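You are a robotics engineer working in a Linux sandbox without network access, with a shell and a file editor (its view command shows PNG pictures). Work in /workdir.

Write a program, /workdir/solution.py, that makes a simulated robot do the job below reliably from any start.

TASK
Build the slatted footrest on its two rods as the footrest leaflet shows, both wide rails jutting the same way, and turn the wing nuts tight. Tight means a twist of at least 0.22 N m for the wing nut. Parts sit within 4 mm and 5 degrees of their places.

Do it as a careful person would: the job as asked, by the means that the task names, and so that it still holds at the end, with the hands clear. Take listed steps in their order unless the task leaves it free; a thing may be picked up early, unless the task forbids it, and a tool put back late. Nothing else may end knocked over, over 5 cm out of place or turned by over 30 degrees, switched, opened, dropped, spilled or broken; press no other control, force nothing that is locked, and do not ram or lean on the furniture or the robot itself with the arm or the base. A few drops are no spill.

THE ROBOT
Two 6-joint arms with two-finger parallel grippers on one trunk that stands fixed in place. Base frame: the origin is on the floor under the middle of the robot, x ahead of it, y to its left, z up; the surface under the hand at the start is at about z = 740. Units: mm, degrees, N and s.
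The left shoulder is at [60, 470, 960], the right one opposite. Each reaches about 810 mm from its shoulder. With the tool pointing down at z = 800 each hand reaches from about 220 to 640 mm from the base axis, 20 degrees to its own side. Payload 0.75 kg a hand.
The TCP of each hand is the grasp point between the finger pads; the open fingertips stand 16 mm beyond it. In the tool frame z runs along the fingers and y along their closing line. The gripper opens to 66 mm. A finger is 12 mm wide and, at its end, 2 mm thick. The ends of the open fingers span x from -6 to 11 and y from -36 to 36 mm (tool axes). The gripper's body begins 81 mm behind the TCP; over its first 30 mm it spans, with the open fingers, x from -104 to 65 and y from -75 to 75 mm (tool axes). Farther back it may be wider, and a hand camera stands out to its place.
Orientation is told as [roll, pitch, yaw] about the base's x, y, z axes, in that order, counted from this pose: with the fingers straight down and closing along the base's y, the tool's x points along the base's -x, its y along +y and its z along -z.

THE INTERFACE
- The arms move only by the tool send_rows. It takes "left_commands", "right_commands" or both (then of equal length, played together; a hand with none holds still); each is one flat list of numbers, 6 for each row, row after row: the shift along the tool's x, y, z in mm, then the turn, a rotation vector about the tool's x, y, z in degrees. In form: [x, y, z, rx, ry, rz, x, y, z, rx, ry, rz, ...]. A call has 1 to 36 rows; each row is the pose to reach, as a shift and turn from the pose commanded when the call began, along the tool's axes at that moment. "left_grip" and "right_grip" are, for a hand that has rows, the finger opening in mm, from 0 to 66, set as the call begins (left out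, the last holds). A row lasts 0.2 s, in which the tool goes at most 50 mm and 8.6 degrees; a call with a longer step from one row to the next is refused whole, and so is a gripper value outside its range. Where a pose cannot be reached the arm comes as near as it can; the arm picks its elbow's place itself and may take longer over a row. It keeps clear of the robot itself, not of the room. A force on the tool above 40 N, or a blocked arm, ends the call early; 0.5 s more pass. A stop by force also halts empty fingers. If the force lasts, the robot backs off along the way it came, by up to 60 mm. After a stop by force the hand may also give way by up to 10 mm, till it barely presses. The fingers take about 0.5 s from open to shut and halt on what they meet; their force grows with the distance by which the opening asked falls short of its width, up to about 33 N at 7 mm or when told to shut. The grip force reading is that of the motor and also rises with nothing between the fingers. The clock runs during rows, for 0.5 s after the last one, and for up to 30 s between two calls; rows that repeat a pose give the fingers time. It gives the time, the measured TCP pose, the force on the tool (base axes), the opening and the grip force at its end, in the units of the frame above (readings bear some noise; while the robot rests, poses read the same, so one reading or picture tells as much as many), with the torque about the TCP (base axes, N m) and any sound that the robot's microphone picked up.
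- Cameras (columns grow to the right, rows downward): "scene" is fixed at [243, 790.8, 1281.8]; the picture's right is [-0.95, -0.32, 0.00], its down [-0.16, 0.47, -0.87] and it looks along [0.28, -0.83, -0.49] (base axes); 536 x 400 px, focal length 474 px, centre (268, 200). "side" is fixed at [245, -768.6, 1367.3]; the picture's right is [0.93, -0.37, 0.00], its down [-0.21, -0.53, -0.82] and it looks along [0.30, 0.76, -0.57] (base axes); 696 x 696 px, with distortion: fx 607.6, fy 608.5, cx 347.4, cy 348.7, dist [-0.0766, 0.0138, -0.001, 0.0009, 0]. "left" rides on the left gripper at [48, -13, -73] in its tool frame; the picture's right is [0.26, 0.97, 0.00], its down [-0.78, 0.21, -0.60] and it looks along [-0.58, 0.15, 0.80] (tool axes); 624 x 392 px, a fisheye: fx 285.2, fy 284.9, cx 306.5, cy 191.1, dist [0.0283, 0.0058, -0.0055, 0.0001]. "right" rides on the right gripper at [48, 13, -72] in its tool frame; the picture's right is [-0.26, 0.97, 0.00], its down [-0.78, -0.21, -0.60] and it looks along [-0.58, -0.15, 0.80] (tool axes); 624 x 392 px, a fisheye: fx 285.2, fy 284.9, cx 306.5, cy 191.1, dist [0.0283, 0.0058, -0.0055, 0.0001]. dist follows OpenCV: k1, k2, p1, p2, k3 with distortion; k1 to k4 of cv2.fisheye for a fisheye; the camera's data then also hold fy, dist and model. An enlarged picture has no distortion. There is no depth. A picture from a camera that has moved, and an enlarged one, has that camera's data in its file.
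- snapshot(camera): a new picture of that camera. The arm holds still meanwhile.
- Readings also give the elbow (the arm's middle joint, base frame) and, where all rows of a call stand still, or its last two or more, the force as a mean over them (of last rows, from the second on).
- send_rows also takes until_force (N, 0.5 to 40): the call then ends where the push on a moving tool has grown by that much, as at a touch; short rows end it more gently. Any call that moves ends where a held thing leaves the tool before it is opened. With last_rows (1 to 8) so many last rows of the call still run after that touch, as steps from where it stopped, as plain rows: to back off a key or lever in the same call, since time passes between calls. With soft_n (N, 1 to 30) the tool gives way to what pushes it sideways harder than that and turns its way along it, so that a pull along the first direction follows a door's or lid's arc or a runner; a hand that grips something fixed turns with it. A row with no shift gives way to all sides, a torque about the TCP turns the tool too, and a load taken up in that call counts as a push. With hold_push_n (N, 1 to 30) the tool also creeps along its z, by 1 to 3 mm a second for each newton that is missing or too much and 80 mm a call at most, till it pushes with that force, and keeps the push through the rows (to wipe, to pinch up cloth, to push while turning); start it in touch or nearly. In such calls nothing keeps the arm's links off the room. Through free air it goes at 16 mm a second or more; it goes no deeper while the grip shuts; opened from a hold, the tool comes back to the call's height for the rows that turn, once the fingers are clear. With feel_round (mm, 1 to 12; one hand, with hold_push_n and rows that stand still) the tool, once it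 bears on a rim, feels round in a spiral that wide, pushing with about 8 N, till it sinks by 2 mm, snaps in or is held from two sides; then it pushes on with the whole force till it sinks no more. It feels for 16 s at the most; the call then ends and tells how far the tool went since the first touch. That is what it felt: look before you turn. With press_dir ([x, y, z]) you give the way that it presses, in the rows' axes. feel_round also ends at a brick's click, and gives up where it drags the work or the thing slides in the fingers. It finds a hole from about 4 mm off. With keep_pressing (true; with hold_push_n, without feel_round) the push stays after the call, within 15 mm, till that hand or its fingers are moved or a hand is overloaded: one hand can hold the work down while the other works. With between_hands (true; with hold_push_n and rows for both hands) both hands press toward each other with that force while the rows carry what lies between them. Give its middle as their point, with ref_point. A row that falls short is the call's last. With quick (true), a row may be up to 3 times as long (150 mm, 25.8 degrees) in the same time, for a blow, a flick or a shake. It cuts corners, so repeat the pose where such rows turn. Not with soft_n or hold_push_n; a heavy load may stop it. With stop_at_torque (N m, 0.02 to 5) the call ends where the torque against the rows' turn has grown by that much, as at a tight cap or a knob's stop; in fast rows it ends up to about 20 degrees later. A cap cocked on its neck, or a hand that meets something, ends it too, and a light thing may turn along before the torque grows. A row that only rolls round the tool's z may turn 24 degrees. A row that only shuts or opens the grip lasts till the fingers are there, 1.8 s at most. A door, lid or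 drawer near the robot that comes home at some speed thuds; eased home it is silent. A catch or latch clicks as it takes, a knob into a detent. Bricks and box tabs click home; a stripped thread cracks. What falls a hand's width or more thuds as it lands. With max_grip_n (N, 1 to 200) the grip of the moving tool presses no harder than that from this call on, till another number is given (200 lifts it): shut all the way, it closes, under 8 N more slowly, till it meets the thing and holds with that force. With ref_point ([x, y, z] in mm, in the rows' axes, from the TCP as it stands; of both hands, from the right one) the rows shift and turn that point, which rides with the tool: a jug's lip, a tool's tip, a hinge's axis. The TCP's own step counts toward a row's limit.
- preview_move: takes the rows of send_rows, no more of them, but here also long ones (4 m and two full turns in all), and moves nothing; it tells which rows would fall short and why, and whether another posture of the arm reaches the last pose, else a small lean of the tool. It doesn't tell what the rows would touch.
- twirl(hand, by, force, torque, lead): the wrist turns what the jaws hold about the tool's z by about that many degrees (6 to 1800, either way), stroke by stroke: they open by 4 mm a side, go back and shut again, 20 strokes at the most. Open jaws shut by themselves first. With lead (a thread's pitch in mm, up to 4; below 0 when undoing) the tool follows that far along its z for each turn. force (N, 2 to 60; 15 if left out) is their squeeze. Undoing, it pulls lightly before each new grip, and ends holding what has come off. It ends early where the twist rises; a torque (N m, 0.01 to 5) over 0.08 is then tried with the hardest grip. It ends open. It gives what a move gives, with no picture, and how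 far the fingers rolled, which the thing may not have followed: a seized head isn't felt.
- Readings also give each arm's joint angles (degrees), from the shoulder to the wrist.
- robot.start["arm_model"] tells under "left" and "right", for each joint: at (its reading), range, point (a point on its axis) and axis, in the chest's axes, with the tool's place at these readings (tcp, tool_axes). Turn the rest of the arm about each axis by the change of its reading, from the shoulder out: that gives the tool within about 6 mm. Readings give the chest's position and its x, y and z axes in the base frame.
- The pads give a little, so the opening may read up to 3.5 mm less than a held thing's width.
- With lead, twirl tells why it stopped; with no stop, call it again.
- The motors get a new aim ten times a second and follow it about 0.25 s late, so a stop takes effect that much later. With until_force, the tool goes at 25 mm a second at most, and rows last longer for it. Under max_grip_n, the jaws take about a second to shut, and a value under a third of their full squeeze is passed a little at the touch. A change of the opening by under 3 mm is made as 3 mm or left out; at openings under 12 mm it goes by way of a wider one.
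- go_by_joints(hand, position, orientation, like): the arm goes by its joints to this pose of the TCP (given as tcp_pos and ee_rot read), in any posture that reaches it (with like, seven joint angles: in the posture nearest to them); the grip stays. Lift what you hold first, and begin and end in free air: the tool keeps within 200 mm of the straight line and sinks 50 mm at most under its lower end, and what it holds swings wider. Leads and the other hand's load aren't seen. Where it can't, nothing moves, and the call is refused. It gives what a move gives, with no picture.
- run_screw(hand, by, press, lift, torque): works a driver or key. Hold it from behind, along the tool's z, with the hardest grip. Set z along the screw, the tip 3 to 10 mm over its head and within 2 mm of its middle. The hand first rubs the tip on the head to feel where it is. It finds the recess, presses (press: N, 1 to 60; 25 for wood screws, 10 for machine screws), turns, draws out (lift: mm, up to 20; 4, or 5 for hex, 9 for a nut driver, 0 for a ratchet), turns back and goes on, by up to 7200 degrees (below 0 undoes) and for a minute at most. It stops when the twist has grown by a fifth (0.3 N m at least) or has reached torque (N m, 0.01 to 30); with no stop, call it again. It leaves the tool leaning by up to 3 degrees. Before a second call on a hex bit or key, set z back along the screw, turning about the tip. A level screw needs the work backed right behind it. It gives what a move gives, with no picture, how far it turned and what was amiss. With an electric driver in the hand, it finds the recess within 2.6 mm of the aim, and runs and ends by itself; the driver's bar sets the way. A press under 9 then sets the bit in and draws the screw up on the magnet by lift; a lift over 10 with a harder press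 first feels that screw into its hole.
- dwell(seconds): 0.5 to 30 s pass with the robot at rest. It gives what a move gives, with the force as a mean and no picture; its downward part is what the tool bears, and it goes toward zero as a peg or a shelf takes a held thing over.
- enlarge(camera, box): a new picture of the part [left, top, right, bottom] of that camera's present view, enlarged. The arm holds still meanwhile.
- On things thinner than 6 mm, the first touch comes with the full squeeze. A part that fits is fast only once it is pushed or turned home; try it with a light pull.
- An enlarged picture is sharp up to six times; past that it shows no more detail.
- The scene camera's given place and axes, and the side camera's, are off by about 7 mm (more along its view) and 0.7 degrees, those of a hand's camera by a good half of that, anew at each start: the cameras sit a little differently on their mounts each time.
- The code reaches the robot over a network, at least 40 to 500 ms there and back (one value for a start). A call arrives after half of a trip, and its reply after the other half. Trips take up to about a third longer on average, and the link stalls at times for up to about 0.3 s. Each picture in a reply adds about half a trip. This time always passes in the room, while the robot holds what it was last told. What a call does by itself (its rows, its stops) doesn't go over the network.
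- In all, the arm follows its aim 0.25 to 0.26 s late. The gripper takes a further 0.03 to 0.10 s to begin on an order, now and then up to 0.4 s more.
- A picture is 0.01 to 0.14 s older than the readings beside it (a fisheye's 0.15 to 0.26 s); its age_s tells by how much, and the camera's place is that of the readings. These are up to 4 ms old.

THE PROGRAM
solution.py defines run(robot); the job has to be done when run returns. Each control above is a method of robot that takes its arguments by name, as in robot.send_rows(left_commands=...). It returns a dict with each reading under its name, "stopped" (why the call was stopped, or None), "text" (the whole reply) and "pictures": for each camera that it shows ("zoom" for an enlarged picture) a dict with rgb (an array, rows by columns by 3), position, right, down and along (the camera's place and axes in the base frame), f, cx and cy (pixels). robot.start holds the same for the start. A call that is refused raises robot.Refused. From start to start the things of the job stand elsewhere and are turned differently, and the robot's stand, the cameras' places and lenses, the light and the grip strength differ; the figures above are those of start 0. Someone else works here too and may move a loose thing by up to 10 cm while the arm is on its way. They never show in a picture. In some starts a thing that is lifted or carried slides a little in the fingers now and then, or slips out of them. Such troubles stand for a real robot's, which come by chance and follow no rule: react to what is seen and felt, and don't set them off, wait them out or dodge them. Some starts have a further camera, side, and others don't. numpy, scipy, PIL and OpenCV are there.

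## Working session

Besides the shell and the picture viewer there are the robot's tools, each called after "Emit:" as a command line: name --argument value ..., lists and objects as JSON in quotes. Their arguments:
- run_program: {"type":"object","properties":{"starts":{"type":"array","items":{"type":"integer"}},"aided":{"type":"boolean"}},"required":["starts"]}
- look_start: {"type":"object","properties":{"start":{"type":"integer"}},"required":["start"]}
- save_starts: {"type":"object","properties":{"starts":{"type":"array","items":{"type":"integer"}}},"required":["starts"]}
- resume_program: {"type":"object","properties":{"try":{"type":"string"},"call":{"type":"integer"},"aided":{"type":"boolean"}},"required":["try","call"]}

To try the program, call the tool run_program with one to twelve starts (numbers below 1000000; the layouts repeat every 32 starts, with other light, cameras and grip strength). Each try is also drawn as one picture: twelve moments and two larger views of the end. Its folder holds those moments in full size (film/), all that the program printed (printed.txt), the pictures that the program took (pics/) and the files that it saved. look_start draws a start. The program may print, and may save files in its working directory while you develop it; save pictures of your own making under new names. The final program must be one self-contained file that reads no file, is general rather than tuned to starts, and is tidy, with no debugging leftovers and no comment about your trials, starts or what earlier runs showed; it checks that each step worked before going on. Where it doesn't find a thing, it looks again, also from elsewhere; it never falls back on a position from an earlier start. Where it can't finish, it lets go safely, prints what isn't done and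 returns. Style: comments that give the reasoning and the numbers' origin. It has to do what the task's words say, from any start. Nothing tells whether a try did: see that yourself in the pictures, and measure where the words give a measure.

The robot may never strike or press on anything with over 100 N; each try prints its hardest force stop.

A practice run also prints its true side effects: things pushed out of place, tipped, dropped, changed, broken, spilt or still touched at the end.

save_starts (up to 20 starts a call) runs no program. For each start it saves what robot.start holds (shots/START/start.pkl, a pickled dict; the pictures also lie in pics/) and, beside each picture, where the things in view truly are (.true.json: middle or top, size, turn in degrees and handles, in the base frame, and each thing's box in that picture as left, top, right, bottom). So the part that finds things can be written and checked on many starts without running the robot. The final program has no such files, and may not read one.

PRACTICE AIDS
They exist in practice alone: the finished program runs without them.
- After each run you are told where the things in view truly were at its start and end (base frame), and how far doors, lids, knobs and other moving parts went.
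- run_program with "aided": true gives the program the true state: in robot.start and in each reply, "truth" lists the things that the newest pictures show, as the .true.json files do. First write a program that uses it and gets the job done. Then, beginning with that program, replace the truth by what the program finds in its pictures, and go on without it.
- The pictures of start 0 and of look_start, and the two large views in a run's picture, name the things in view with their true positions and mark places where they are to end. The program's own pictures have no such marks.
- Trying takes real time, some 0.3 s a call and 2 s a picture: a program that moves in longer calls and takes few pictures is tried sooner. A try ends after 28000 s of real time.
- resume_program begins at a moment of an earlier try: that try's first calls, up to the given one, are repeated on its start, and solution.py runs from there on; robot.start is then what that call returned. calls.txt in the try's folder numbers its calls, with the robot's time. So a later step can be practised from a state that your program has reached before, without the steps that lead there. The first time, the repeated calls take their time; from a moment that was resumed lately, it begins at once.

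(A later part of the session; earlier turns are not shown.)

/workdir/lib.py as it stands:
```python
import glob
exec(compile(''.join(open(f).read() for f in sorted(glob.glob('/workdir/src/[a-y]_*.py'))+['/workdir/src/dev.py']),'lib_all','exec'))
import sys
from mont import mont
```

```bash
cd /workdir && cat src/c_view.py src/d_parts.py
```

```text
# ---------------------------------------------------------------------------------------------------------------
# Convex solids, as rows [normal, offset] of the planes that bound them. They tell what hides what in a picture,
# and how near a hand comes to the things around it.
# ---------------------------------------------------------------------------------------------------------------
def solid(*planes):
    planes = np.array(planes, float)
    return planes / np.linalg.norm(planes[:, :3], axis=1, keepdims=True)


def block(low, high):
    return np.c_[np.r_[np.eye(3), -np.eye(3)], np.r_[high, np.negative(low)]]


def drum(radius, bottom, top):
    sides = [[*heading(a), radius * np.cos(np.pi / 16)] for a in np.arange(16) * 22.5]
    return solid([0, 0, 1, top], [0, 0, -1, -bottom], *sides)


def moved(planes, p, R, swell=0.0):
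    normals = planes[:, :3] @ R.T
    return np.c_[normals, planes[:, 3] + normals @ p + swell]


def distance(solids, points):
    """How far each point lies outside the nearest solid; a little too short near edges."""
    return np.min([(points @ s[:, :3].T - s[:, 3]).max(-1) for s in solids], 0)


def hidden(solids, eye, points):
    out = np.zeros(points.shape[:-1], bool)
    for s in solids:
        rate = (points - eye) @ s[:, :3].T
        crossing = (s[:, 3] - s[:, :3] @ eye) / np.where(rate == 0, 1e-9, rate)
        out |= np.where(rate < 0, crossing, 0).max(-1) < np.where(rate >= 0, crossing, 1).min(-1).clip(None, 1)
    return out


def finger_solids(gap):
    """In the tool's frame. A finger is a wedge: 10 by 2 mm at its tip, 58 by 27 mm at 50 mm behind the TCP."""
    return [solid([0, -side, 0, -gap / 2], [0, side, 0.39, gap / 2 + 9], [1, 0, 0.3, 13], [-1, 0, 0.42, 9],
                  [0, 0, 1, 17], [0, 0, -1, 76], [1, 0, 0, 30], [-1, 0, 0, 35]) for side in (1, -1)]


# Behind the fingers: their slide, the camera, the motor, the wrist, and the housing opposite the camera.
HAND_SOLIDS = [block([-35, -75, -102], [30, 75, -76]), block([30, -27, -100], [66, 27, -70]),
               block([-38, -20, -135], [22, 20, -102]), block([-35, -35, -215], [35, 35, -135]),
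               block([-115, -21, -142], [-60, 21, -93])]


# ---------------------------------------------------------------------------------------------------------------
# Pictures
# ---------------------------------------------------------------------------------------------------------------
class Lens:
    """The fisheye of a hand's camera, or the plain pinhole of an enlarged picture."""

    def __init__(self, picture):
        self.f = np.array([picture["f"], picture.get("fy", picture["f"])])
        self.centre = np.array([picture["cx"], picture["cy"]])
        self.size = np.array(picture["rgb"].shape[1::-1])
        self.bend = [*picture["dist"][::-1], 1] if picture.get("model") == "fisheye" else None

    def pixels(self, rays):
        if self.bend is None:
            return self.centre + self.f * rays[..., :2] / np.maximum(rays[..., 2:], 1e-6)
        off = np.linalg.norm(rays[..., :2], axis=-1, keepdims=True) + 1e-9
        angle = np.arctan2(off, rays[..., 2:])
        return self.centre + self.f * rays[..., :2] * angle * np.polyval(self.bend, angle ** 2) / off

    def rays(self, pixels):
        """Only for the fisheye."""
        flat = (pixels - self.centre) / self.f
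        angle = off = np.linalg.norm(flat, axis=-1, keepdims=True) + 1e-9
        for _ in range(8):
            angle = off / np.polyval(self.bend, angle ** 2)
        return np.c_[flat / off * np.sin(angle), np.cos(angle)]


class View:
    """A picture of a hand's camera, placed by the arm's joints and its calibration."""

    def __init__(self, arm, picture, other):
        self.arm, self.rgb, self.lens = arm, picture["rgb"], Lens(picture)
        self.q = arm.joints_of(picture)
        self.hands = [(arm, self.q, arm.gap), (other, other.q, other.gap)]
        self.locate()

    def locate(self):
        self.eye, self.axes = (a[0] for a in self.arm.cameras(self.q))
        self.tools = {arm: arm.pose(q) for arm, q, _ in self.hands}
        self.fingers = [moved(s, *self.tools[arm], 1.0) for arm, _, gap in self.hands for s in finger_solids(gap)]
        self.fingers += [moved(s, *self.tools[self.hands[1][0]], 3.0) for s in HAND_SOLIDS]

    def pixels(self, points):
        return self.lens.pixels((points - self.eye) @ self.axes)

    def sees(self, points):
        uv = self.pixels(points)
        lit = unit(points - self.eye) @ self.axes[:, 2] > 0.5   # the fisheye is black beyond 60 degrees
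        return lit & ((uv > 2) & (uv < self.lens.size - 3)).all(-1) & ~hidden(self.fingers, self.eye, points)

    def colours(self, points, blur=0.0):
        """The picture's colours at a two-dimensional array of points; blur is in pixels."""
        image = self.rgb.astype(np.float32)
        if blur > 0.3:
            image = cv2.GaussianBlur(image, (0, 0), blur)
        uv = self.pixels(points).clip(-1e4, 1e4).astype(np.float32)
        return cv2.remap(image, uv, None, cv2.INTER_LINEAR, borderMode=cv2.BORDER_REPLICATE)


# ---------------------------------------------------------------------------------------------------------------
# Calibration. The read joint angles are off by constant amounts and each camera sits askew on its mount. Both show
# when the same specks of the table are seen from many postures: only with the right corrections do the rays meet.
# ---------------------------------------------------------------------------------------------------------------
# Expected sizes: six joint offsets (degrees), the camera's shift (mm) and its turn (degrees) for each arm, and for
# both arms together the stand's height (mm) and tilt (degrees).
ARM_ERRORS, STAND_ERRORS = [1.5, 0.7, 0.7, 3, 3, 3, 4, 4, 4, 0.5, 0.5, 0.5], [5, 0.4, 0.4]


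def matched_features(views):
    """For every sighting of a feature seen at least three times: its view, its number and its ray."""
    sift = cv2.SIFT_create(1500, contrastThreshold=0.006, enable_precise_upscale=True)
    rays, marks = [], []
    for view in views:
        keys, words = sift.detectAndCompute(cv2.cvtColor(view.rgb, cv2.COLOR_RGB2GRAY), None)
        ray = view.lens.rays(np.array([k.pt for k in keys]))
        keep = (np.array([k.size for k in keys]) < 10) & view.sees(view.eye + 200 * ray @ view.axes.T)
        rays.append(ray[keep])
        marks.append(np.sqrt(words[keep] / words[keep].sum(1, keepdims=True)))
    first = np.cumsum([0] + [len(r) for r in rays])
    links = []
    for i, j in itertools.combinations(range(len(views)), 2):
        unlike = 1 - marks[i] @ marks[j].T
        a, b = np.arange(len(unlike)), unlike.argmin(1)
        best, mutual = unlike[a, b], unlike.argmin(0)[b] == a
        unlike[a, b] = 1
        a = a[mutual & (best < 0.75 ** 2 * unlike.min(1))]
        if len(a) >= 12:
            flat = [r[:, :2] / r[:, 2:] for r in (rays[i][a], rays[j][b[a]])]
            fitting = cv2.findEssentialMat(*flat, np.eye(3), cv2.RANSAC, 0.999, 0.004)[1]
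            if fitting is not None and fitting.sum() >= 12:
                links.append(np.c_[first[i] + a, first[j] + b[a]][fitting.ravel() > 0])
    links = np.concatenate(links)
    graph = sparse.coo_matrix((np.ones(len(links)), links.T), (first[-1], first[-1]))
    feature = sparse.csgraph.connected_components(graph, directed=False)[1]
    view_of = np.repeat(np.arange(len(views)), np.diff(first))
    sightings = np.bincount(feature)
    in_views = np.bincount(np.unique(np.c_[feature, view_of], axis=0)[:, 0])
    keep = ((sightings >= 3) & (sightings == in_views))[feature]
    return view_of[keep], np.unique(feature[keep], return_inverse=True)[1], np.concatenate(rays)[keep]


def calibrate(views, arms):
    """Sets the arms' errors. Returns the features' places and the rays' median miss in degrees."""
    view_of, feature, rays = matched_features(views)
    per_feature = sparse.csr_matrix((np.ones(len(rays)), (feature, np.arange(len(rays)))))
    mine = [np.array([view.arm is arm for view in views]) for arm in arms]
    joints = np.array([view.q for view in views])
    trust, reach = np.ones(len(rays)), np.full(len(rays), 400.0)
    level, on_level = np.zeros((2, per_feature.shape[0]))
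    noise = 0.001   # radians: a quarter of a pixel

    def errors_of(x):
        x = x * [*ARM_ERRORS, *ARM_ERRORS, *STAND_ERRORS]
        return np.r_[x[:12], x[24:]], x[12:]

    def meet(x):
        eyes, axes = np.zeros((len(views), 3)), np.zeros((len(views), 3, 3))
        for arm, own, errors in zip(arms, mine, errors_of(x)):
            eyes[own], axes[own] = arm.cameras(joints[own], errors)
        eyes, ways = eyes[view_of], np.einsum("nij,nj->ni", axes[view_of], rays)
        A = (np.eye(3) - ways[:, :, None] * ways[:, None]) * (trust / reach / noise)[:, None, None] ** 2
        N = (per_feature @ A.reshape(-1, 9)).reshape(-1, 3, 3) + 1e-9 * np.eye(3)
        b = per_feature @ np.einsum("nij,nj->ni", A, eyes)
        sharpness = np.linalg.det(N)
        N[:, 2, 2] += on_level ** 2
        b[:, 2] += on_level ** 2 * level
        points = np.linalg.solve(N, b[..., None])[..., 0]
        return points, points[feature] - eyes, ways, sharpness

    def misses(x):
        points, sight, ways, _ = meet(x)
        return np.r_[((unit(sight) - ways) * trust[:, None] / noise).ravel(), on_level * (points[:, 2] - level), x]

    # False matches are weighed down by steps. Once the rays meet, features on the table and on the parts' top faces
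    # are held to those two levels as well; that fixes the stand's height and tilt.
    x = np.zeros(27)
    for tolerance, band in zip((80, 40, 20, 10, 5, 3, 2, 2, 2, 2, 2), (0, 0, 0, 0, 0, 0, 4, 2, 1, 0.7, 0.7)):
        on_level[:] = 0
        for _ in range(3):
            points, sight, ways, sharpness = meet(x)
            miss = np.linalg.norm(unit(sight) - ways, axis=1)
            reach[:] = np.linalg.norm(sight, axis=1).clip(100, None)
            trust[:] = 1 / np.hypot(1, miss / noise / tolerance)
        if band:
            level[:] = TABLE + LAYER * (points[:, 2] > TABLE + LAYER / 2)
            on_level[:] = within(points, WORK_AREA) / (0.4 * band + (points[:, 2] - level) ** 2 / band)
        x = least_squares(misses, x, max_nfev=3).x
    for arm, errors in zip(arms, errors_of(x)):
        arm.errors = errors
    for view in views:
        view.locate()
    sure = (per_feature @ (miss < 3 * noise) >= 4) & (sharpness > 1)
    return points[sure], np.degrees(np.median(miss))


# ---------------------------------------------------------------------------------------------------------------
# The parts, measured in pictures (mm). Each has its origin in the middle of its underside, a rod in its tip.
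# ---------------------------------------------------------------------------------------------------------------
LAYER = 20.0         # thickness of rails, slats and spacers
ROD_PITCH = 220.0    # between the rods, and between a bar's holes
ROD_LENGTH = 135.0   # above the base rail


class Shape:
    """The edges that a part shows and the solids that it fills."""

    def __init__(self, name, solids, rings=(), flanks=(), lines=(), holes=((0, 0, 0),)):
        """rings: (x, y, z, radius); flanks: upright cylinders (radius, bottom, top); lines: (from, to)."""
        self.name, self.solids, self.flanks, self.holes = name, solids, flanks, np.array(holes, float)
        points, ways = [], []
        for *middle, radius in rings:
            for angle in np.linspace(0, 360, int(16 + 2.5 * radius), endpoint=False):
                points.append(middle + radius * heading(angle))
                ways.append(heading(angle + 90))
        for a, b in np.array(lines, float):
            length = np.linalg.norm(b - a)
            count = int(np.sqrt(5 * length))
            points += list(a + (b - a) * (np.arange(count)[:, None] + 0.5) / count)
            ways += [(b - a) / length] * count
        self.points, self.ways = np.array(points), np.array(ways)

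    def edges(self, eye):
        """Points on the edges and the edges' directions there, as seen from an eye in the part's frame."""
        points, ways = [self.points], [self.ways]
        for radius, bottom, top in self.flanks:
            spread = np.degrees(np.arccos(min(1.0, radius / np.hypot(*eye[:2]))))
            heights = np.linspace(bottom + 1, top - 1, int(np.sqrt(8 * (top - bottom))))[:, None] * UP
            for side in (1, -1):
                points.append(radius * heading(azimuth_of(eye) + side * spread) + heights)
                ways.append(np.tile(UP, (len(heights), 1)))
        return np.concatenate(points), np.concatenate(ways)


def loop(corners):
    return list(zip(corners, corners[1:] + corners[:1]))


def bar_shape(name, width):
    """A bar 300 mm long along x, with its holes 19 mm from its +y side."""
    corners = [(150, width / 2), (-150, width / 2), (-150, -width / 2), (150, -width / 2)]
    lines = [edge for z in (0, LAYER) for edge in loop([(*c, z) for c in corners])]
    lines += [((*c, 0), (*c, LAYER)) for c in corners]
    holes = [(x, width / 2 - 19, 0) for x in (-ROD_PITCH / 2, ROD_PITCH / 2)]
    shape = Shape(name, [block([-150, -width / 2, 0], [150, width / 2, LAYER])],
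                  rings=[(x, y, LAYER, 5) for x, y, _ in holes], lines=lines, holes=holes)
    shape.width = width
    return shape


def nut_shape():
    """A flange, a hub and two flat wings along x."""
    wing = [(8, 3), (13, 4), (19, 13), (20, 20), (18, 24), (14, 23), (8, 14)]
    lines = [edge for side in (1, -1) for y in (1.5, -1.5) for edge in loop([(side * x, y, z) for x, z in wing])[:-1]]
    wings = [solid([0, 1, 0, 1.5], [0, -1, 0, 1.5], *[[side * (z1 - z0), 0, x0 - x1, x0 * z1 - x1 * z0]
                                                      for (x0, z0), (x1, z1) in loop(wing)]) for side in (1, -1)]
    return Shape("wing nut", [drum(12, 0, 2), drum(8, 2, 14), *wings], flanks=[(8, 2, 14)], lines=lines,
                 rings=[(0, 0, 0, 12), (0, 0, 2, 12), (0, 0, 14, 8), (0, 0, 14, 4.25)])


SPACER = Shape("spacer", [drum(18, 0, LAYER)], flanks=[(18, 0, LAYER)],
               rings=[(0, 0, 0, 18), (0, 0, LAYER, 18), (0, 0, LAYER, 5)])
SLAT, RAIL, NUT = bar_shape("slat", 38), bar_shape("wide rail", 58), nut_shape()
ROD = Shape("rod", [drum(3.5, -ROD_LENGTH, 0)], rings=[(0, 0, 0, 3)], flanks=[(3.7, -22, -1), (4, -60, -22)])


class Part:
    def __init__(self, shape, p, yaw=0.0):
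        self.shape, self.p, self.R = shape, np.array(p, float), turn([0, 0, yaw])

    @property
    def yaw(self):
        return azimuth_of(self.R[:, 0])

    def at(self, points):
        return self.p + np.asarray(points) @ self.R.T

    def solids(self, swell=0.0):
        return [moved(s, self.p, self.R, swell) for s in self.shape.solids]

    def outline(self):
        """Points that stand for the part as an obstacle."""
        if self.shape is ROD:
            return self.at([4 * heading(a) - z * UP for a in (0, 90, 180, 270) for z in np.linspace(0, ROD_LENGTH, 14)])
        return self.at(self.shape.points)
```

```bash
cd /workdir && cat src/e_fit.py src/e_fit2.py
```

```text
# ---------------------------------------------------------------------------------------------------------------
# Fitting a part's edges to a picture
# ---------------------------------------------------------------------------------------------------------------
def edge_marks(view, part, reach, covers, near):
    """Looks across each visible edge of the part for changes of colour within reach (mm).

    Gives the edge points, the directions looked along, the changes' offsets and weights, and the step in mm."""
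    points, ways = part.shape.edges((view.eye - part.p) @ part.R)
    points, ways = part.at(points), ways @ part.R.T
    across = np.cross(unit(points - view.eye), ways)
    keep = (np.linalg.norm(across, axis=1) > 0.3) & view.sees(points) & near(points)
    keep[keep] = ~hidden(part.solids(-0.3) + covers, view.eye, points[keep])
    if keep.sum() < 12:
        return None
    points, ways, across = points[keep], ways[keep], unit(across[keep])
    pixel = np.median(np.linalg.norm(points - view.eye, axis=1)) / view.lens.f[0]
    step = max(0.8 * pixel, reach / 16)
    offsets = np.arange(-int(reach / step) - 3, int(reach / step) + 4) * step
    line = points[:, None] + offsets[:, None] * across[:, None]
    # Averaging along the edge evens out grain, specks and the teeth of a thread.
    strip = np.concatenate([line + shift * ways[:, None] for shift in (-0.45, 0, 0.45)])
    shades = np.log(view.colours(strip, 0.8 * step / pixel).reshape(3, *line.shape).mean(0) + 15)
    change = np.linalg.norm(shades[:, 2:] - shades[:, :-2], axis=2)
    before, here, after = change[:, :-2], change[:, 1:-1], change[:, 2:]
    peak = (here > before) & (here >= after)
    places = offsets[2:-2] + step * peak * (after - before) / (2 * np.maximum(2 * here - before - after, 1e-9))
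    return points, across, places, peak * here ** 2 / (here ** 2 + 0.06 ** 2), step


def backing(places, weights, offsets, width):
    """For each edge point, how well a change of colour bears out an edge at the given offset (0 to 1)."""
    return (weights * np.exp(-0.5 * ((places - offsets[..., None]) / width) ** 2)).max(-1)


class Fit:
    """A part as it best fits one picture, starting from a guess.

    slack is how far off the guess may be: three shifts (mm) and three turns (degrees) about the pivot, a point
    in the part's frame. Only edges within the radius of the pivot are used; covers are solids that may hide them."""

    def __init__(self, view, guess, slack, pivot=(0, 0, 0), radius=200.0, covers=()):
        self.part, self.pivot, self.support = copy.copy(guess), np.array(pivot, float), 0.0
        self.view, slack = view, np.maximum(slack, 1e-3)
        self.spread, moved_by, widest = np.diag(slack ** 2), np.zeros(6), slack[:3].max()
        for stage, reach in enumerate((1.5 * widest + 2, 2.5, 1.2)):
            centre = self.point
            marks = edge_marks(view, self.part, reach, list(covers),
                               lambda points: np.linalg.norm(points - centre, axis=1) < radius)
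            if marks is None:
                self.support = 0.0
                return
            points, across, places, weights, step = marks
            J = np.c_[across, np.radians(np.cross(points - centre, across))]
            x = np.r_[self.best_shift(marks, slack[:3]), 0, 0, 0] if stage == 0 else np.zeros(6)
            for width in step * np.array([2.5, 2, 1.5, 1.5, 1.2, 1.2]) + 0.08:
                pull = weights * np.exp(-0.5 * ((places - (J @ x)[:, None]) / width) ** 2)
                pull /= pull.sum(1, keepdims=True) + 0.3   # the 0.3 stands for: no edge shows here
                # Neighbouring edge points err alike, so about five of them count as one measurement.
                H = J.T @ (J * pull.sum(1, keepdims=True)) / (5 * width ** 2) + np.diag(slack ** -2)
                x = np.linalg.solve(H, J.T @ (pull * places).sum(1) / (5 * width ** 2) - moved_by / slack ** 2)
            moved_by += x
            self.part.R = turn(x[3:]) @ self.part.R
            self.part.p = centre + x[:3] - self.part.R @ self.pivot
            self.spread, self.support = np.linalg.inv(H), backing(places, weights, J @ x, width + 0.1).mean()

    @property
    def point(self):
        return self.part.at(self.pivot)

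    def best_shift(self, marks, slack):
        """Tries a grid of shifts across the line of sight, each made the cheapest way that the slack allows."""
        _, across, places, weights, step = marks
        sight = unit(self.point - self.view.eye)
        plane = np.linalg.svd(sight[None])[2][1:]
        cheapest = (plane * slack ** 2).T @ np.linalg.inv((plane * slack ** 2) @ plane.T)
        count = places.shape[1] // 2
        offsets = np.arange(-count, count + 1) * step
        shifts = np.array(list(itertools.product(offsets, offsets))) @ cheapest.T
        stretch = np.linalg.norm(shifts / slack, axis=1)
        shifts, stretch = shifts[stretch < 1.5], stretch[stretch < 1.5]
        table = backing(places, weights, offsets[:, None], 1.2 * step)
        index = (np.rint(shifts @ across.T / step).astype(int) + count).clip(0, 2 * count)
        return shifts[(table[index, np.arange(len(across))].mean(1) - 0.03 * stretch ** 2).argmax()]


# ---------------------------------------------------------------------------------------------------------------
# Finding the parts on the table
# ---------------------------------------------------------------------------------------------------------------
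class TopView:
    """The pictures merged into one of a level plane, from above. Colours are relative to the table's."""
    CELL = 1.5   # mm

    def __init__(self, views, height, area):
        xs, ys = (np.arange(low, high, self.CELL) for low, high in area.T)
        self.grid = np.dstack([*np.meshgrid(xs, ys, indexing="ij"), np.full((len(xs), len(ys)), height)])
        total, weights = np.zeros(self.grid.shape), np.zeros(self.grid.shape[:2])
        for view in views:
            seen = view.sees(self.grid[::3, ::3]).repeat(3, 0).repeat(3, 1)[:len(xs), :len(ys)]
            far = np.linalg.norm(self.grid - view.eye, axis=2)
            weight = ndimage.minimum_filter(seen, 7) * (view.eye[2] - height) ** 2 / (far / 17) ** 8
            if weight.any():
                shades = np.log(view.colours(self.grid) + 8)
                table = np.median(shades[weight > 0.02 * weight.max()], 0)
                total += (shades - table) * weight[..., None]
                weights += weight
        self.seen = weights > 0
        shades = total / np.where(self.seen, weights, 1)[..., None]
        self.light, self.red, self.blue = shades.mean(2), shades[..., 0] - shades[..., 1], shades[..., 2] - shades[..., 0]

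    def mean(self, image, outer, inner=0.0):
        """The image's mean over a ring round each cell."""
        steps = np.arange(-int(outer / self.CELL), int(outer / self.CELL) + 1) * self.CELL
        radius = np.hypot(*np.meshgrid(steps, steps))
        ring = (radius >= inner) & (radius <= outer)
        return cv2.filter2D(image.astype(float), -1, ring / ring.sum(), borderType=cv2.BORDER_REPLICATE)

    def at(self, image, points):
        return ndimage.map_coordinates(image, ((points - self.grid[0, 0])[:, :2] / self.CELL).T, order=1)

    def peaks(self, image, least, apart):
        """The image's peaks as points on the table, the highest first."""
        top = (image == ndimage.maximum_filter(image, int(2 * apart / self.CELL))) & (image > least)
        top &= self.mean(self.seen, 12) > 0.99
        points = self.grid[top][np.argsort(-image[top])] * (1, 1, 0) + TABLE * UP
        return [p for i, p in enumerate(points) if (np.linalg.norm(points[:i] - p, axis=1) > apart).all()]


def spacer_guesses(top):
    """Dark brown discs, best centred on a darker hole."""
    brown = (top.red > 0.17) & (top.light < -0.15)
    hole = top.mean(top.light, 10, 6.5) - top.mean(top.light, 3)
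    score = top.mean(brown, 15, 7) + 0.5 * hole.clip(0, 1) - top.mean(top.red > 0.17, 36, 28)
    return [Part(SPACER, p) for p in top.peaks(score, 0.6, 16)[:12]]


def nut_guesses(top):
    """Bright metal mirrors the table, so a nut shows as a small patch of fine contrast among the table's colours."""
    fine = np.sqrt(top.mean((top.light - top.mean(top.light, 4)) ** 2, 12).clip(0, None))
    plain = (abs(top.red) < 0.07) & (abs(top.blue) < 0.12)
    lone = (top.mean(plain, 36, 24) > 0.6) & (abs(top.mean(top.red, 12)) < 0.13) & (abs(top.mean(top.blue, 12)) < 0.2)
    return [Part(NUT, p) for p in top.peaks((fine - top.mean(fine, 36, 28)) * lone, 0.02, 16)[:6]]


def bar_guesses(top):
    """Pairs of dark holes a rod pitch apart with wood between them. Only the wide rail has wood 30 mm to one side."""
    hole = top.mean(top.light, 10, 6.5) - top.mean(top.light, 3)
    wood = ((top.red > 0.04) & (top.blue < -0.06) & (top.light > -0.5)).astype(float)
    guesses = []
    for a, b in itertools.combinations(top.peaks(hole * (top.mean(wood, 14, 8) > 0.7), 0.35, 12)[:20], 2):
        line = np.linspace(a, b, 40)[2:-2]
        if abs(np.linalg.norm(b - a) - ROD_PITCH) < 9 and top.at(wood, line).mean() > 0.7:
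            yaw = azimuth_of(b - a)
            guesses.append(Part(SLAT, (a + b) / 2, yaw))
            for flip in (0, 180):
                side = heading(yaw + flip - 90)
                if top.at(wood, line + 28 * side).mean() > 0.7:
                    guesses.append(Part(RAIL, (a + b) / 2 + 10 * side, yaw + flip))
    return guesses


def base_guesses(top):
    """Beech-coloured oblongs of the wide rail's size, each way round."""
    beech = top.mean((top.red > 0.15) & (top.light > -0.4), 4) > 0.5
    labels, count = ndimage.label(beech)
    guesses = []
    for label in range(1, count + 1):
        middle, sides, angle = cv2.minAreaRect(top.grid[labels == label][:, :2].astype(np.float32))
        if abs(max(sides) - 300) < 25 and abs(min(sides) - RAIL.width) < 20:
            guesses += [Part(RAIL, [*middle, TABLE], angle + 90 * (sides[0] < sides[1]) + flip) for flip in (0, 180)]
    return guesses


def rods_on(base):
    return [Part(ROD, base.at(hole + (LAYER + ROD_LENGTH) * UP)) for hole in RAIL.holes]


def weighted_mean(values, spreads):
    weights = np.linalg.inv(spreads)
    return np.linalg.solve(weights.sum(0), np.einsum("nij,nj->i", weights, values))


def locate(guess, views, slack):
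    """Fits an upright part in the nearest pictures that show it. Returns the part and its edges' support (0 to 1)."""
    outline = guess.outline()
    views = sorted((v for v in views if v.sees(outline).mean() > 0.3), key=lambda v: np.linalg.norm(v.eye - guess.p))
    slack = np.array([slack, slack, 2.5, 0, 0, {NUT: 8.0, SLAT: 1.0, RAIL: 1.0}.get(guess.shape, 0)])
    if guess.shape is NUT and views:   # its wings may point anywhere
        turned = [Part(NUT, guess.p, yaw) for yaw in range(0, 180, 12)]
        scores = [sum(Fit(view, part, slack).support for view in views[:3]) for part in turned]
        guess = turned[np.argmax(scores)]
    fits = sorted((Fit(view, guess, slack) for view in views[:10]), key=lambda fit: -fit.support)
    if not fits or fits[0].support == 0:
        return guess, 0.0
    fits = [fit for fit in fits if fit.support > 0.8 * fits[0].support]
    *shift, yaw = weighted_mean([[*fit.part.p - guess.p, wrap(fit.part.yaw - guess.yaw)] for fit in fits],
                                [fit.spread[np.ix_([0, 1, 2, 5], [0, 1, 2, 5])] + 0.1 * np.eye(4) for fit in fits])
    part = Part(guess.shape, guess.p + shift, guess.yaw + yaw)
    # Chance edges lie elsewhere in each picture, so the support counts at the one agreed place.
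    supports = sorted(Fit(view, part, [0.4, 0.4, 0.4, 0, 0, 0.2]).support for view in views[:6])
    return part, np.mean(supports[len(supports) // 2:])
```

```bash
cd /workdir && cat src/f_plan.py src/g_rig.py src/dev.py; cat /tmp/sv.py; cat t6.py
```

```text
# ---------------------------------------------------------------------------------------------------------------
# Finding room for the hand
# ---------------------------------------------------------------------------------------------------------------
WRIST_REACH = 596.0   # shoulder to wrist; the arm is straight at 606, and hard to steer close to that


def overreach(arm, p, R):
    return np.linalg.norm(p - arm.hand_length * R[:, 2] - arm.shoulder) - WRIST_REACH


def clearance(arm, poses, gap, obstacles, load=()):
    """The least distance from the hand, its load (solids in the tool's frame) and its forearm to the points."""
    solids, least = [*finger_solids(gap), *HAND_SOLIDS, *load], 100.0
    for p, R in poses:
        near = obstacles[np.linalg.norm(obstacles - p, axis=1) < 380]
        if len(near):
            wrist = p - arm.hand_length * R[:, 2]
            back = unit(arm.shoulder + 80 * UP - wrist)
            beside = near - wrist - ((near - wrist) @ back).clip(0, 250)[:, None] * back
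            least = min(least, distance(solids, (near - p) @ R).min(), np.linalg.norm(beside, axis=1).min() - 35)
    return least


def between(poses, step):
    """Poses along the straight lines through the given ones, at most step mm and step / 3 degrees apart."""
    out = []
    for (p0, R0), (p1, R1) in zip(poses, poses[1:]):
        w = turn_of(R1 @ R0.T)
        count = int(max(np.linalg.norm(p1 - p0), 3 * np.linalg.norm(w)) / step) + 1
        out += [(p0 + s * (p1 - p0), turn(s * w) @ R0) for s in np.arange(1, count + 1) / count]
    return out


def grip_pose(point, R, depth=4.0):
    """The tool's pose with the pads beside an upright line through the point and the tips depth mm above it."""
    pad = np.array([2.5, 0.0, 9.0])
    lowest_tip = min((R @ (np.array([x, y, 17.0]) - pad))[2] for x in (-2, 8) for y in (-18, 18))
    return point + (depth - lowest_tip) * UP - R @ pad, R


def best_grip(arm, choices, gap, obstacles, rise=50.0):
    """Of (cost, pose) choices, the cheapest within reach that leaves room on the way down; tight room costs too."""
    best, best_cost = None, np.inf
    for cost, (p, R) in sorted(choices, key=lambda choice: choice[0]):
        if cost >= best_cost:
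            break
        if max(overreach(arm, p + z * UP, R) for z in (0, rise)) < 0:
            room = clearance(arm, [(p + z * UP, R) for z in (0, rise / 2, rise)], gap, obstacles)
            cost += 5 * max(0.0, 12 - room)
            if room > 0 and cost < best_cost:
                best, best_cost = (p, R), cost
    return best, best_cost


def grip_choices(arm, part, lean):
    """Ways to take a part that lies on the table, the nearer to the wanted lean the cheaper."""
    outward = azimuth_of(part.p - arm.shoulder)
    if part.shape is SPACER:
        return [(abs(swing) / 6 + abs(slope - lean) + 2 * abs(tilt),
                 grip_pose(part.p, stance(outward + swing, slope) @ turn([tilt, 0, 0]), 4 - abs(tilt) / 6))
                for swing in range(-90, 91, 6) for slope in range(10, 39, 4) for tilt in (0, 6, -6, 12, -12)]
    along = outward + wrap(part.yaw - outward, 180)
    if part.shape is NUT:   # by the hub, the wings between the fingers, the tips just above the flange
        return [(abs(swing) / 2 + abs(slope - lean) + abs(along + flip - outward) / 10,
                 grip_pose(part.p, stance(along + flip + swing, slope), 4.5))
                for flip in (0, 180, -180) for swing in range(-20, 21, 5) for slope in range(lean, 31, 4)
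                if abs(along + flip + swing - outward) < 150]
    return [(back + abs(slope - lean), grip_pose(part.p - back * heading(along), stance(along, slope)))
            for back in range(0, 61, 5) for slope in range(10, 39, 4)]


# ---------------------------------------------------------------------------------------------------------------
# Moving and looking
# ---------------------------------------------------------------------------------------------------------------
class Rig:
    """Both arms with their cameras. All poses are in the calibrated frame."""

    def __init__(self, robot):
        self.robot = robot
        self.left, self.right = self.arms = [Arm(robot.start, side) for side in ("left", "right")]
        self.lenses = {arm: Lens(robot.start["pictures"][arm.side]) for arm in self.arms}

    def other(self, arm):
        return self.right if arm is self.left else self.left

    def take(self, reply):
        for arm in self.arms:
            arm.read(reply)
        return reply

    def sync(self, arm):
        """Rows count from the commanded pose, which no reading gives. An absolute aim makes it known."""
        arm.goal = arm.q.copy()
        arm.aim = arm.q + arm.bias(arm.q)[0]
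        p, R = (a[0] for a in arm.chain(arm.aim)[:2])
        angles = Rotation.from_matrix(R @ TOOL_DOWN).as_euler("xyz", degrees=True)
        self.take(self.robot.go_by_joints(hand=arm.side, position=p.tolist(), orientation=angles.tolist(),
                                          like=np.insert(arm.aim, 2, 0.0).tolist()))

    def play(self, aims, grips=None, **options):
        """Sends joint aims {arm: rows of angles} as tool rows."""
        count = max(len(rows) for rows in aims.values())
        for first in range(0, count, 36):
            call = dict(options, quick=True)
            for arm, rows in aims.items():
                part = rows[np.minimum(np.arange(first, min(first + 36, count)), len(rows) - 1)]
                p, R = arm.chain(np.r_[[arm.aim], part])[:2]
                call[arm.side + "_commands"] = np.c_[(p[1:] - p[0]) @ R[0], turn_of(R[0].T @ R[1:])].ravel().tolist()
                if grips and arm in grips and first == 0:
                    call[arm.side + "_grip"] = float(grips[arm])
                arm.aim = part[-1]
            stopped = self.take(self.robot.send_rows(**call))["stopped"]
            if stopped:
                for arm in aims:
                    self.sync(arm)
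                raise Trouble(f"a move was stopped ({stopped})")

    def follow(self, paths, grips=None, shake=0, **options):
        """Runs joint paths {arm: rows}, aiming ahead by what sag and friction will take off.

        Friction leaves a joint anywhere within its breakaway angle. A dying shake of so many rows at the end
        leaves it near the middle of that band."""
        aims = {}
        for arm, path in paths.items():
            way = np.clip(np.diff(np.r_[[arm.goal], path], axis=0) / 0.1, -1, 1)
            rows = path + arm.bias(path) + DRAG * way
            rest = path[-1] + arm.bias(path[-1])
            if shake:
                size = np.geomspace(np.array([2.0, 1.3, 2.0, 2.0, 2.0, 1.6]), 0.45, shake) * BREAKAWAY
                sign = (-1.0) ** np.arange(shake)[:, None] * np.array([1, 1, -1, 1, 1, 1])
                aims[arm] = np.r_[rows, rest + size * sign, rest]
            else:
                aims[arm] = np.r_[rows, rows[-1:], rest]
            arm.goal = path[-1]
        self.play(aims, grips, **options)

    def move(self, plans, grips=None, speed=200.0, shake=0):
        """Moves along straight lines through {arm: poses}. Both arms pass their poses at the same moments."""
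        paths = {arm: [arm.goal] for arm in plans}
        for targets in zip(*plans.values()):
            legs = [(arm, *arm.pose(paths[arm][-1]), p, R) for arm, (p, R) in zip(plans, targets)]
            count = int(max(max(np.linalg.norm(p - p0), 3 * np.linalg.norm(turn_of(R @ R0.T)))
                            for _, p0, R0, p, R in legs) / (0.2 * speed)) + 1
            for arm, p0, R0, p, R in legs:
                path, w = paths[arm], turn_of(R @ R0.T)
                path += [path[-1]] * (len(path) > 1)   # a repeated row keeps the corner from being cut
                for s in np.arange(1, count + 1) / count:
                    path.append(arm.solve(p0 + s * (p - p0), turn(s * w) @ R0, path[-1]))
        self.follow({arm: np.array(path[1:]) for arm, path in paths.items()}, grips, shake)

    def look(self, arm, point=None, radius=0.0):
        """The camera's whole picture, or an enlargement of what lies within the radius of a point."""
        if point is None:
            return View(arm, self.robot.snapshot(camera=arm.side)["pictures"][arm.side], self.other(arm))
        eye, axes = (a[0] for a in arm.cameras(arm.q))
        lens = self.lenses[arm]
        half = np.clip(lens.f[0] * radius / np.linalg.norm(point - eye), 40, 190)
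        middle = np.clip(lens.pixels((point - eye) @ axes), half, lens.size - half)
        box = [int(edge) for edge in (*(middle - half), *(middle + half))]
        return View(arm, self.robot.enlarge(camera=arm.side, box=box)["pictures"]["zoom"], self.other(arm))

import pickle,os,time,json,glob
np.set_printoptions(precision=2,suppress=True,linewidth=200)
def V(*a): return np.array(a,float)
def START(): return int(os.getcwd().split('start')[-1])
def rep(arm,tag=''):
    p,R=arm.pose(); g,Rg=arm.pose(arm.goal)
    print(tag,arm.side,p.round(1),'err',(p-g).round(1),turn_of(R@Rg.T).round(1),'gap',arm.gap,arm.squeeze,'F',arm.force,'T',arm.torque)
def true_parts(s):
    th={}
    for f in glob.glob(f'/workdir/shots/{s%32}/pics/*.true.json'):
        for t in json.load(open(f))['things']: th[(t['name'],tuple(t['centre']))]=t
    out=[]
    for t in th.values():
        sh={'round spacer':SPACER,'wing nut':NUT,'footrest slat':SLAT,'wide beech rail':RAIL}.get(t['name'])
        if sh: out.append(Part(sh,t['centre'][:2]+[740],t['yaw']+(180 if sh is RAIL else 0)))
    return out
class Pk(pickle.Pickler):
    def persistent_id(s,o):
        if type(o) is Shape: return ('shape',o.name)
        if type(o).__name__=='Robot': return ('robot',)
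        if isinstance(o,type) and globals().get(o.__name__) is o and o.__module__ in('<run_path>','lib','__main__','builtins') and hasattr(o,'__dict__') and o.__name__ in('Arm','View','Lens','Part','Rig','Job','Scene'): return ('class',o.__name__)
class Up(pickle.Unpickler):
    robot=None
    def persistent_load(s,i):
        if i[0]=='shape': return {x.name:x for x in(SPACER,NUT,SLAT,RAIL,ROD)}[i[1]]
        return s.robot if i[0]=='robot' else globals()[i[1]]
def dump(o,f): 
    with open(f,'wb') as h: Pk(h).dump(o)
def undump(f,robot=None):
    u=Up(open(f,'rb')); u.robot=robot; return u.load()
def overlay(view,parts,k=1,cols=((0,255,255),(255,0,255),(255,255,0),(0,255,0)),text=''):
    im=cv2.resize(view.rgb[...,::-1],None,fx=k,fy=k,interpolation=cv2.INTER_CUBIC)
    for p,c in zip(parts,itertools.cycle(cols)):
        pts,_=p.shape.edges((view.eye-p.p)@p.R); pts=p.at(pts); ok=view.sees(pts)&~hidden(p.solids(-.3),view.eye,pts)
        for u in (view.pixels(pts[ok])+.5)*k-.5: cv2.circle(im,(int(u[0]*16),int(u[1]*16)),24,c,-1,cv2.LINE_AA,4)
    cv2.putText(im,text,(5,im.shape[0]-8),0,.7,(0,0,0),4); cv2.putText(im,text,(5,im.shape[0]-8),0,.7,(255,255,255),1)
    return im
SURVEY = [(330, 300, 1000, -20, -15, 0), (450, 330, 960, -15, -20, 0), (450, 200, 960, -35, -10, 0),
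          (540, 190, 960, -30, 20, 0), (560, 200, 960, -30, 25, 75), (580, 250, 960, -25, 30, 150),
          (480, 250, 1050, -25, 0, 100), (380, 190, 960, -75, 15, 0), (420, 300, 960, 20, 10, 0),
          (480, 300, 960, -20, 0, -75), (520, 330, 960, -20, 10, -150), (330, 220, 960, -40, -10, -40)]
from lib import *
for f in sorted(glob.glob('runs/017*/data.pkl')):
    m,views,cloud,close,res=undump(f); st=int(f.split('start')[1].split('/')[0]); P=true_parts(st); t=time.time()
    for a in m.arms: a.errors=np.zeros(15)
    for v in views: v.locate()
    calibrate(views,m.arms); [c[1].locate() for c in close]; print(m.left.errors,m.right.errors[:12])
    T=TopView(views,760,WORK_AREA); T2=TopView(views,752,WORK_AREA); print('==',st); found=[]; S={}
    for g in spacer_guesses(T)+nut_guesses(T2)+bar_guesses(T):
        p,s=locate(g,views,5); q=min((q for q in P if q.shape is p.shape),key=lambda q:np.linalg.norm(q.p-p.p))
        ok=np.linalg.norm(q.p-p.p)<25; S.setdefault((p.shape.name,bool(ok)),[]).append(round(float(s),2))
        if ok: found.append((p,q))
    for g in base_guesses(T):
        p,s=locate(g,views,5); R=[locate(r,views,4) for r in rods_on(p)]; S.setdefault('rods',[]).append(round(float(min(s for r,s in R)),2))
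    X=np.array([p.p for p,q in found]); A=np.c_[np.ones(len(X)),(X[:,:2]-[550,0])/1000]; x=np.linalg.lstsq(A,X[:,2])[0]; print('  plane',x,X[:,2]-A@x)
    for q in P:
        if not any(q is b for a,b in found): print('  missing',q.p,[T.at(T.mean(i,15,9),q.p[None]+found[0][0].p-found[0][1].p) for i in(T.light,T.red)])
    for p0,v,_ in close:
        for p,q in found:
            if q.shape is p0.shape and np.linalg.norm(q.p-p0.p)<1:
                F=Fit(v,p,[4,4,3,0,0,2 if p.shape is NUT else .6]); print('    ',p.shape.name[-4:],(F.part.p-p.p).round(1),end='')
    print()
```

```bash
cd /workdir && cat solution.py | tail -70; ls runs | tail -30; ls runs/017_start0; cat runs/017_start0/printed.txt | head -50; cat mont.py
```

```text
                    path.append(arm.solve(p0 + s * (p - p0), turn(s * w) @ R0, path[-1]))
        self.follow({arm: np.array(path[1:]) for arm, path in paths.items()}, grips, shake)

    def look(self, arm, point=None, radius=0.0):
        """The camera's whole picture, or an enlargement of what lies within the radius of a point."""
        if point is None:
            return View(arm, self.robot.snapshot(camera=arm.side)["pictures"][arm.side], self.other(arm))
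        eye, axes = (a[0] for a in arm.cameras(arm.q))
        lens = self.lenses[arm]
        half = np.clip(lens.f[0] * radius / np.linalg.norm(point - eye), 40, 190)
        middle = np.clip(lens.pixels((point - eye) @ axes), half, lens.size - half)
        box = [int(edge) for edge in (*(middle - half), *(middle + half))]
        return View(arm, self.robot.enlarge(camera=arm.side, box=box)["pictures"]["zoom"], self.other(arm))

import pickle,os,time,json,glob
np.set_printoptions(precision=2,suppress=True,linewidth=200)
def V(*a): return np.array(a,float)
def START(): return int(os.getcwd().split('start')[-1])
def rep(arm,tag=''):
    p,R=arm.pose(); g,Rg=arm.pose(arm.goal)
    print(tag,arm.side,p.round(1),'err',(p-g).round(1),turn_of(R@Rg.T).round(1),'gap',arm.gap,arm.squeeze,'F',arm.force,'T',arm.torque)
def true_parts(s):
    th={}
    for f in glob.glob(f'/workdir/shots/{s%32}/pics/*.true.json'):
        for t in json.load(open(f))['things']: th[(t['name'],tuple(t['centre']))]=t
    out=[]
    for t in th.values():
        sh={'round spacer':SPACER,'wing nut':NUT,'footrest slat':SLAT,'wide beech rail':RAIL}.get(t['name'])
        if sh: out.append(Part(sh,t['centre'][:2]+[740],t['yaw']+(180 if sh is RAIL else 0)))
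    return out
class Pk(pickle.Pickler):
    def persistent_id(s,o):
        if type(o) is Shape: return ('shape',o.name)
        if type(o).__name__=='Robot': return ('robot',)
        if isinstance(o,type) and globals().get(o.__name__) is o and o.__module__ in('<run_path>','lib','__main__','builtins') and hasattr(o,'__dict__') and o.__name__ in('Arm','View','Lens','Part','Rig','Job','Scene'): return ('class',o.__name__)
class Up(pickle.Unpickler):
    robot=None
    def persistent_load(s,i):
        if i[0]=='shape': return {x.name:x for x in(SPACER,NUT,SLAT,RAIL,ROD)}[i[1]]
        return s.robot if i[0]=='robot' else globals()[i[1]]
def dump(o,f): 
    with open(f,'wb') as h: Pk(h).dump(o)
def undump(f,robot=None):
    u=Up(open(f,'rb')); u.robot=robot; return u.load()
SURVEY = [(330, 300, 1000, -20, -15, 0), (450, 330, 960, -15, -20, 0), (450, 200, 960, -35, -10, 0),
          (540, 190, 960, -30, 20, 0), (560, 200, 960, -30, 25, 75), (580, 250, 960, -25, 30, 150),
          (480, 250, 1050, -25, 0, 100), (380, 190, 960, -75, 15, 0), (420, 300, 960, 20, 10, 0),
          (480, 300, 960, -20, 0, -75), (520, 330, 960, -20, 10, -150), (330, 220, 960, -40, -10, -40)]
def run(robot):
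    t0=time.time(); m=Rig(robot); L,R=m.arms; views=[]
    for a in m.arms: m.sync(a)
    for x,y,z,az,le,ro in SURVEY:
        m.move({a:[(V(x,g*y,z),stance(g*az,le,g*ro))] for a,g in zip(m.arms,(1,-1))})
        views+=[m.look(a) for a in m.arms]
    t1=time.time(); cloud,miss=calibrate(views,m.arms); print('times',int(t1-t0),int(time.time()-t1),len(cloud),round(miss,3)); 
    P=true_parts(START()); fixed=[Part(RAIL,[557,30,740],90),Part(ROD,[547,140,895]),Part(ROD,[547,-80,895])]
    close=[]; res=[]
    jobs={L:[p for p in P if p.shape is SPACER][:2]+[p for p in P if p.shape is NUT]+[fixed[1]],R:[p for p in P if p.shape in(SLAT,RAIL)]+[fixed[2]]}
    for a in m.arms:
      for p in jobs[a]:
        obs=np.concatenate([q.outline() for q in P+fixed if q is not p])
        if p.shape is ROD: g=grip_pose(p.p-10*UP,stance(azimuth_of(p.p-a.shoulder),25))
        else: g,c=best_grip(a,grip_choices(a,p,{'spacer':30,'wing nut':6}.get(p.shape.name,22)),60,obs)
        h=(g[0]+50*UP,g[1]); up=lambda P:(np.r_[P[0][:2],950],P[1])
        m.move({a:[up(a.pose(a.goal)),up(h),h]},shake=22); res.append((a.side,a.goal,a.q-a.goal,a.pose()[0]-h[0]))
        close.append((p,m.look(a,p.p+10*UP,45 if p.shape in(SPACER,NUT,ROD) else 120),m.look(a) if p.shape in(SLAT,RAIL,ROD) else None))
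        for sh in(22,12):
            m.move({a:[h]},shake=sh); res.append((a.side,a.goal,a.q-a.goal,a.pose()[0]-h[0]))
      m.move({a:[up(a.pose(a.goal)),(V(330,np.sign(a.shoulder[1])*300,960),stance(0,0))]})
    dump((m,views,cloud,close,res),'data.pkl'); print('end',int(time.time()-t0))
002_start1
004_start0
005_start0
006_start0
006_start1
006_start2
007_start0
008_start0
009_start0
010_start0
011_start0
012_start0
013_start0
014_start0
015_start0
016_start0
017_start0
017_start12
017_start13
017_start20
017_start26
017_start28
017_start4
017_start9
calls.txt
data.pkl
film
film.png
pics
printed.txt
solution.py
times 74 16 190 0.046
end 245
import sys,cv2,numpy as np
def mont(files,out,cols=3,w=None):
    ims=[cv2.imread(f) if isinstance(f,str) else f for f in files]
    if w: ims=[cv2.resize(i,(w,int(i.shape[0]*w/i.shape[1])),interpolation=cv2.INTER_AREA if w<i.shape[1] else cv2.INTER_CUBIC) for i in ims]
    W=max(i.shape[1] for i in ims);H=max(i.shape[0] for i in ims)
    rows=(len(ims)+cols-1)//cols
    o=np.zeros((rows*H,cols*W,3),np.uint8)
    for k,i in enumerate(ims):
        y,x=(k//cols)*H,(k%cols)*W
        o[y:y+i.shape[0],x:x+i.shape[1]]=i
        if isinstance(files[k],str):
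            t=files[k].split('/')[-1][:-4]
            cv2.putText(o,t,(x+3,y+14),0,0.45,(0,0,0),3);cv2.putText(o,t,(x+3,y+14),0,0.45,(0,255,255),1)
    cv2.imwrite(out,o)
if __name__=='__main__':
    mont(sys.argv[4:],sys.argv[1],int(sys.argv[2]),int(sys.argv[3]) or None)
```

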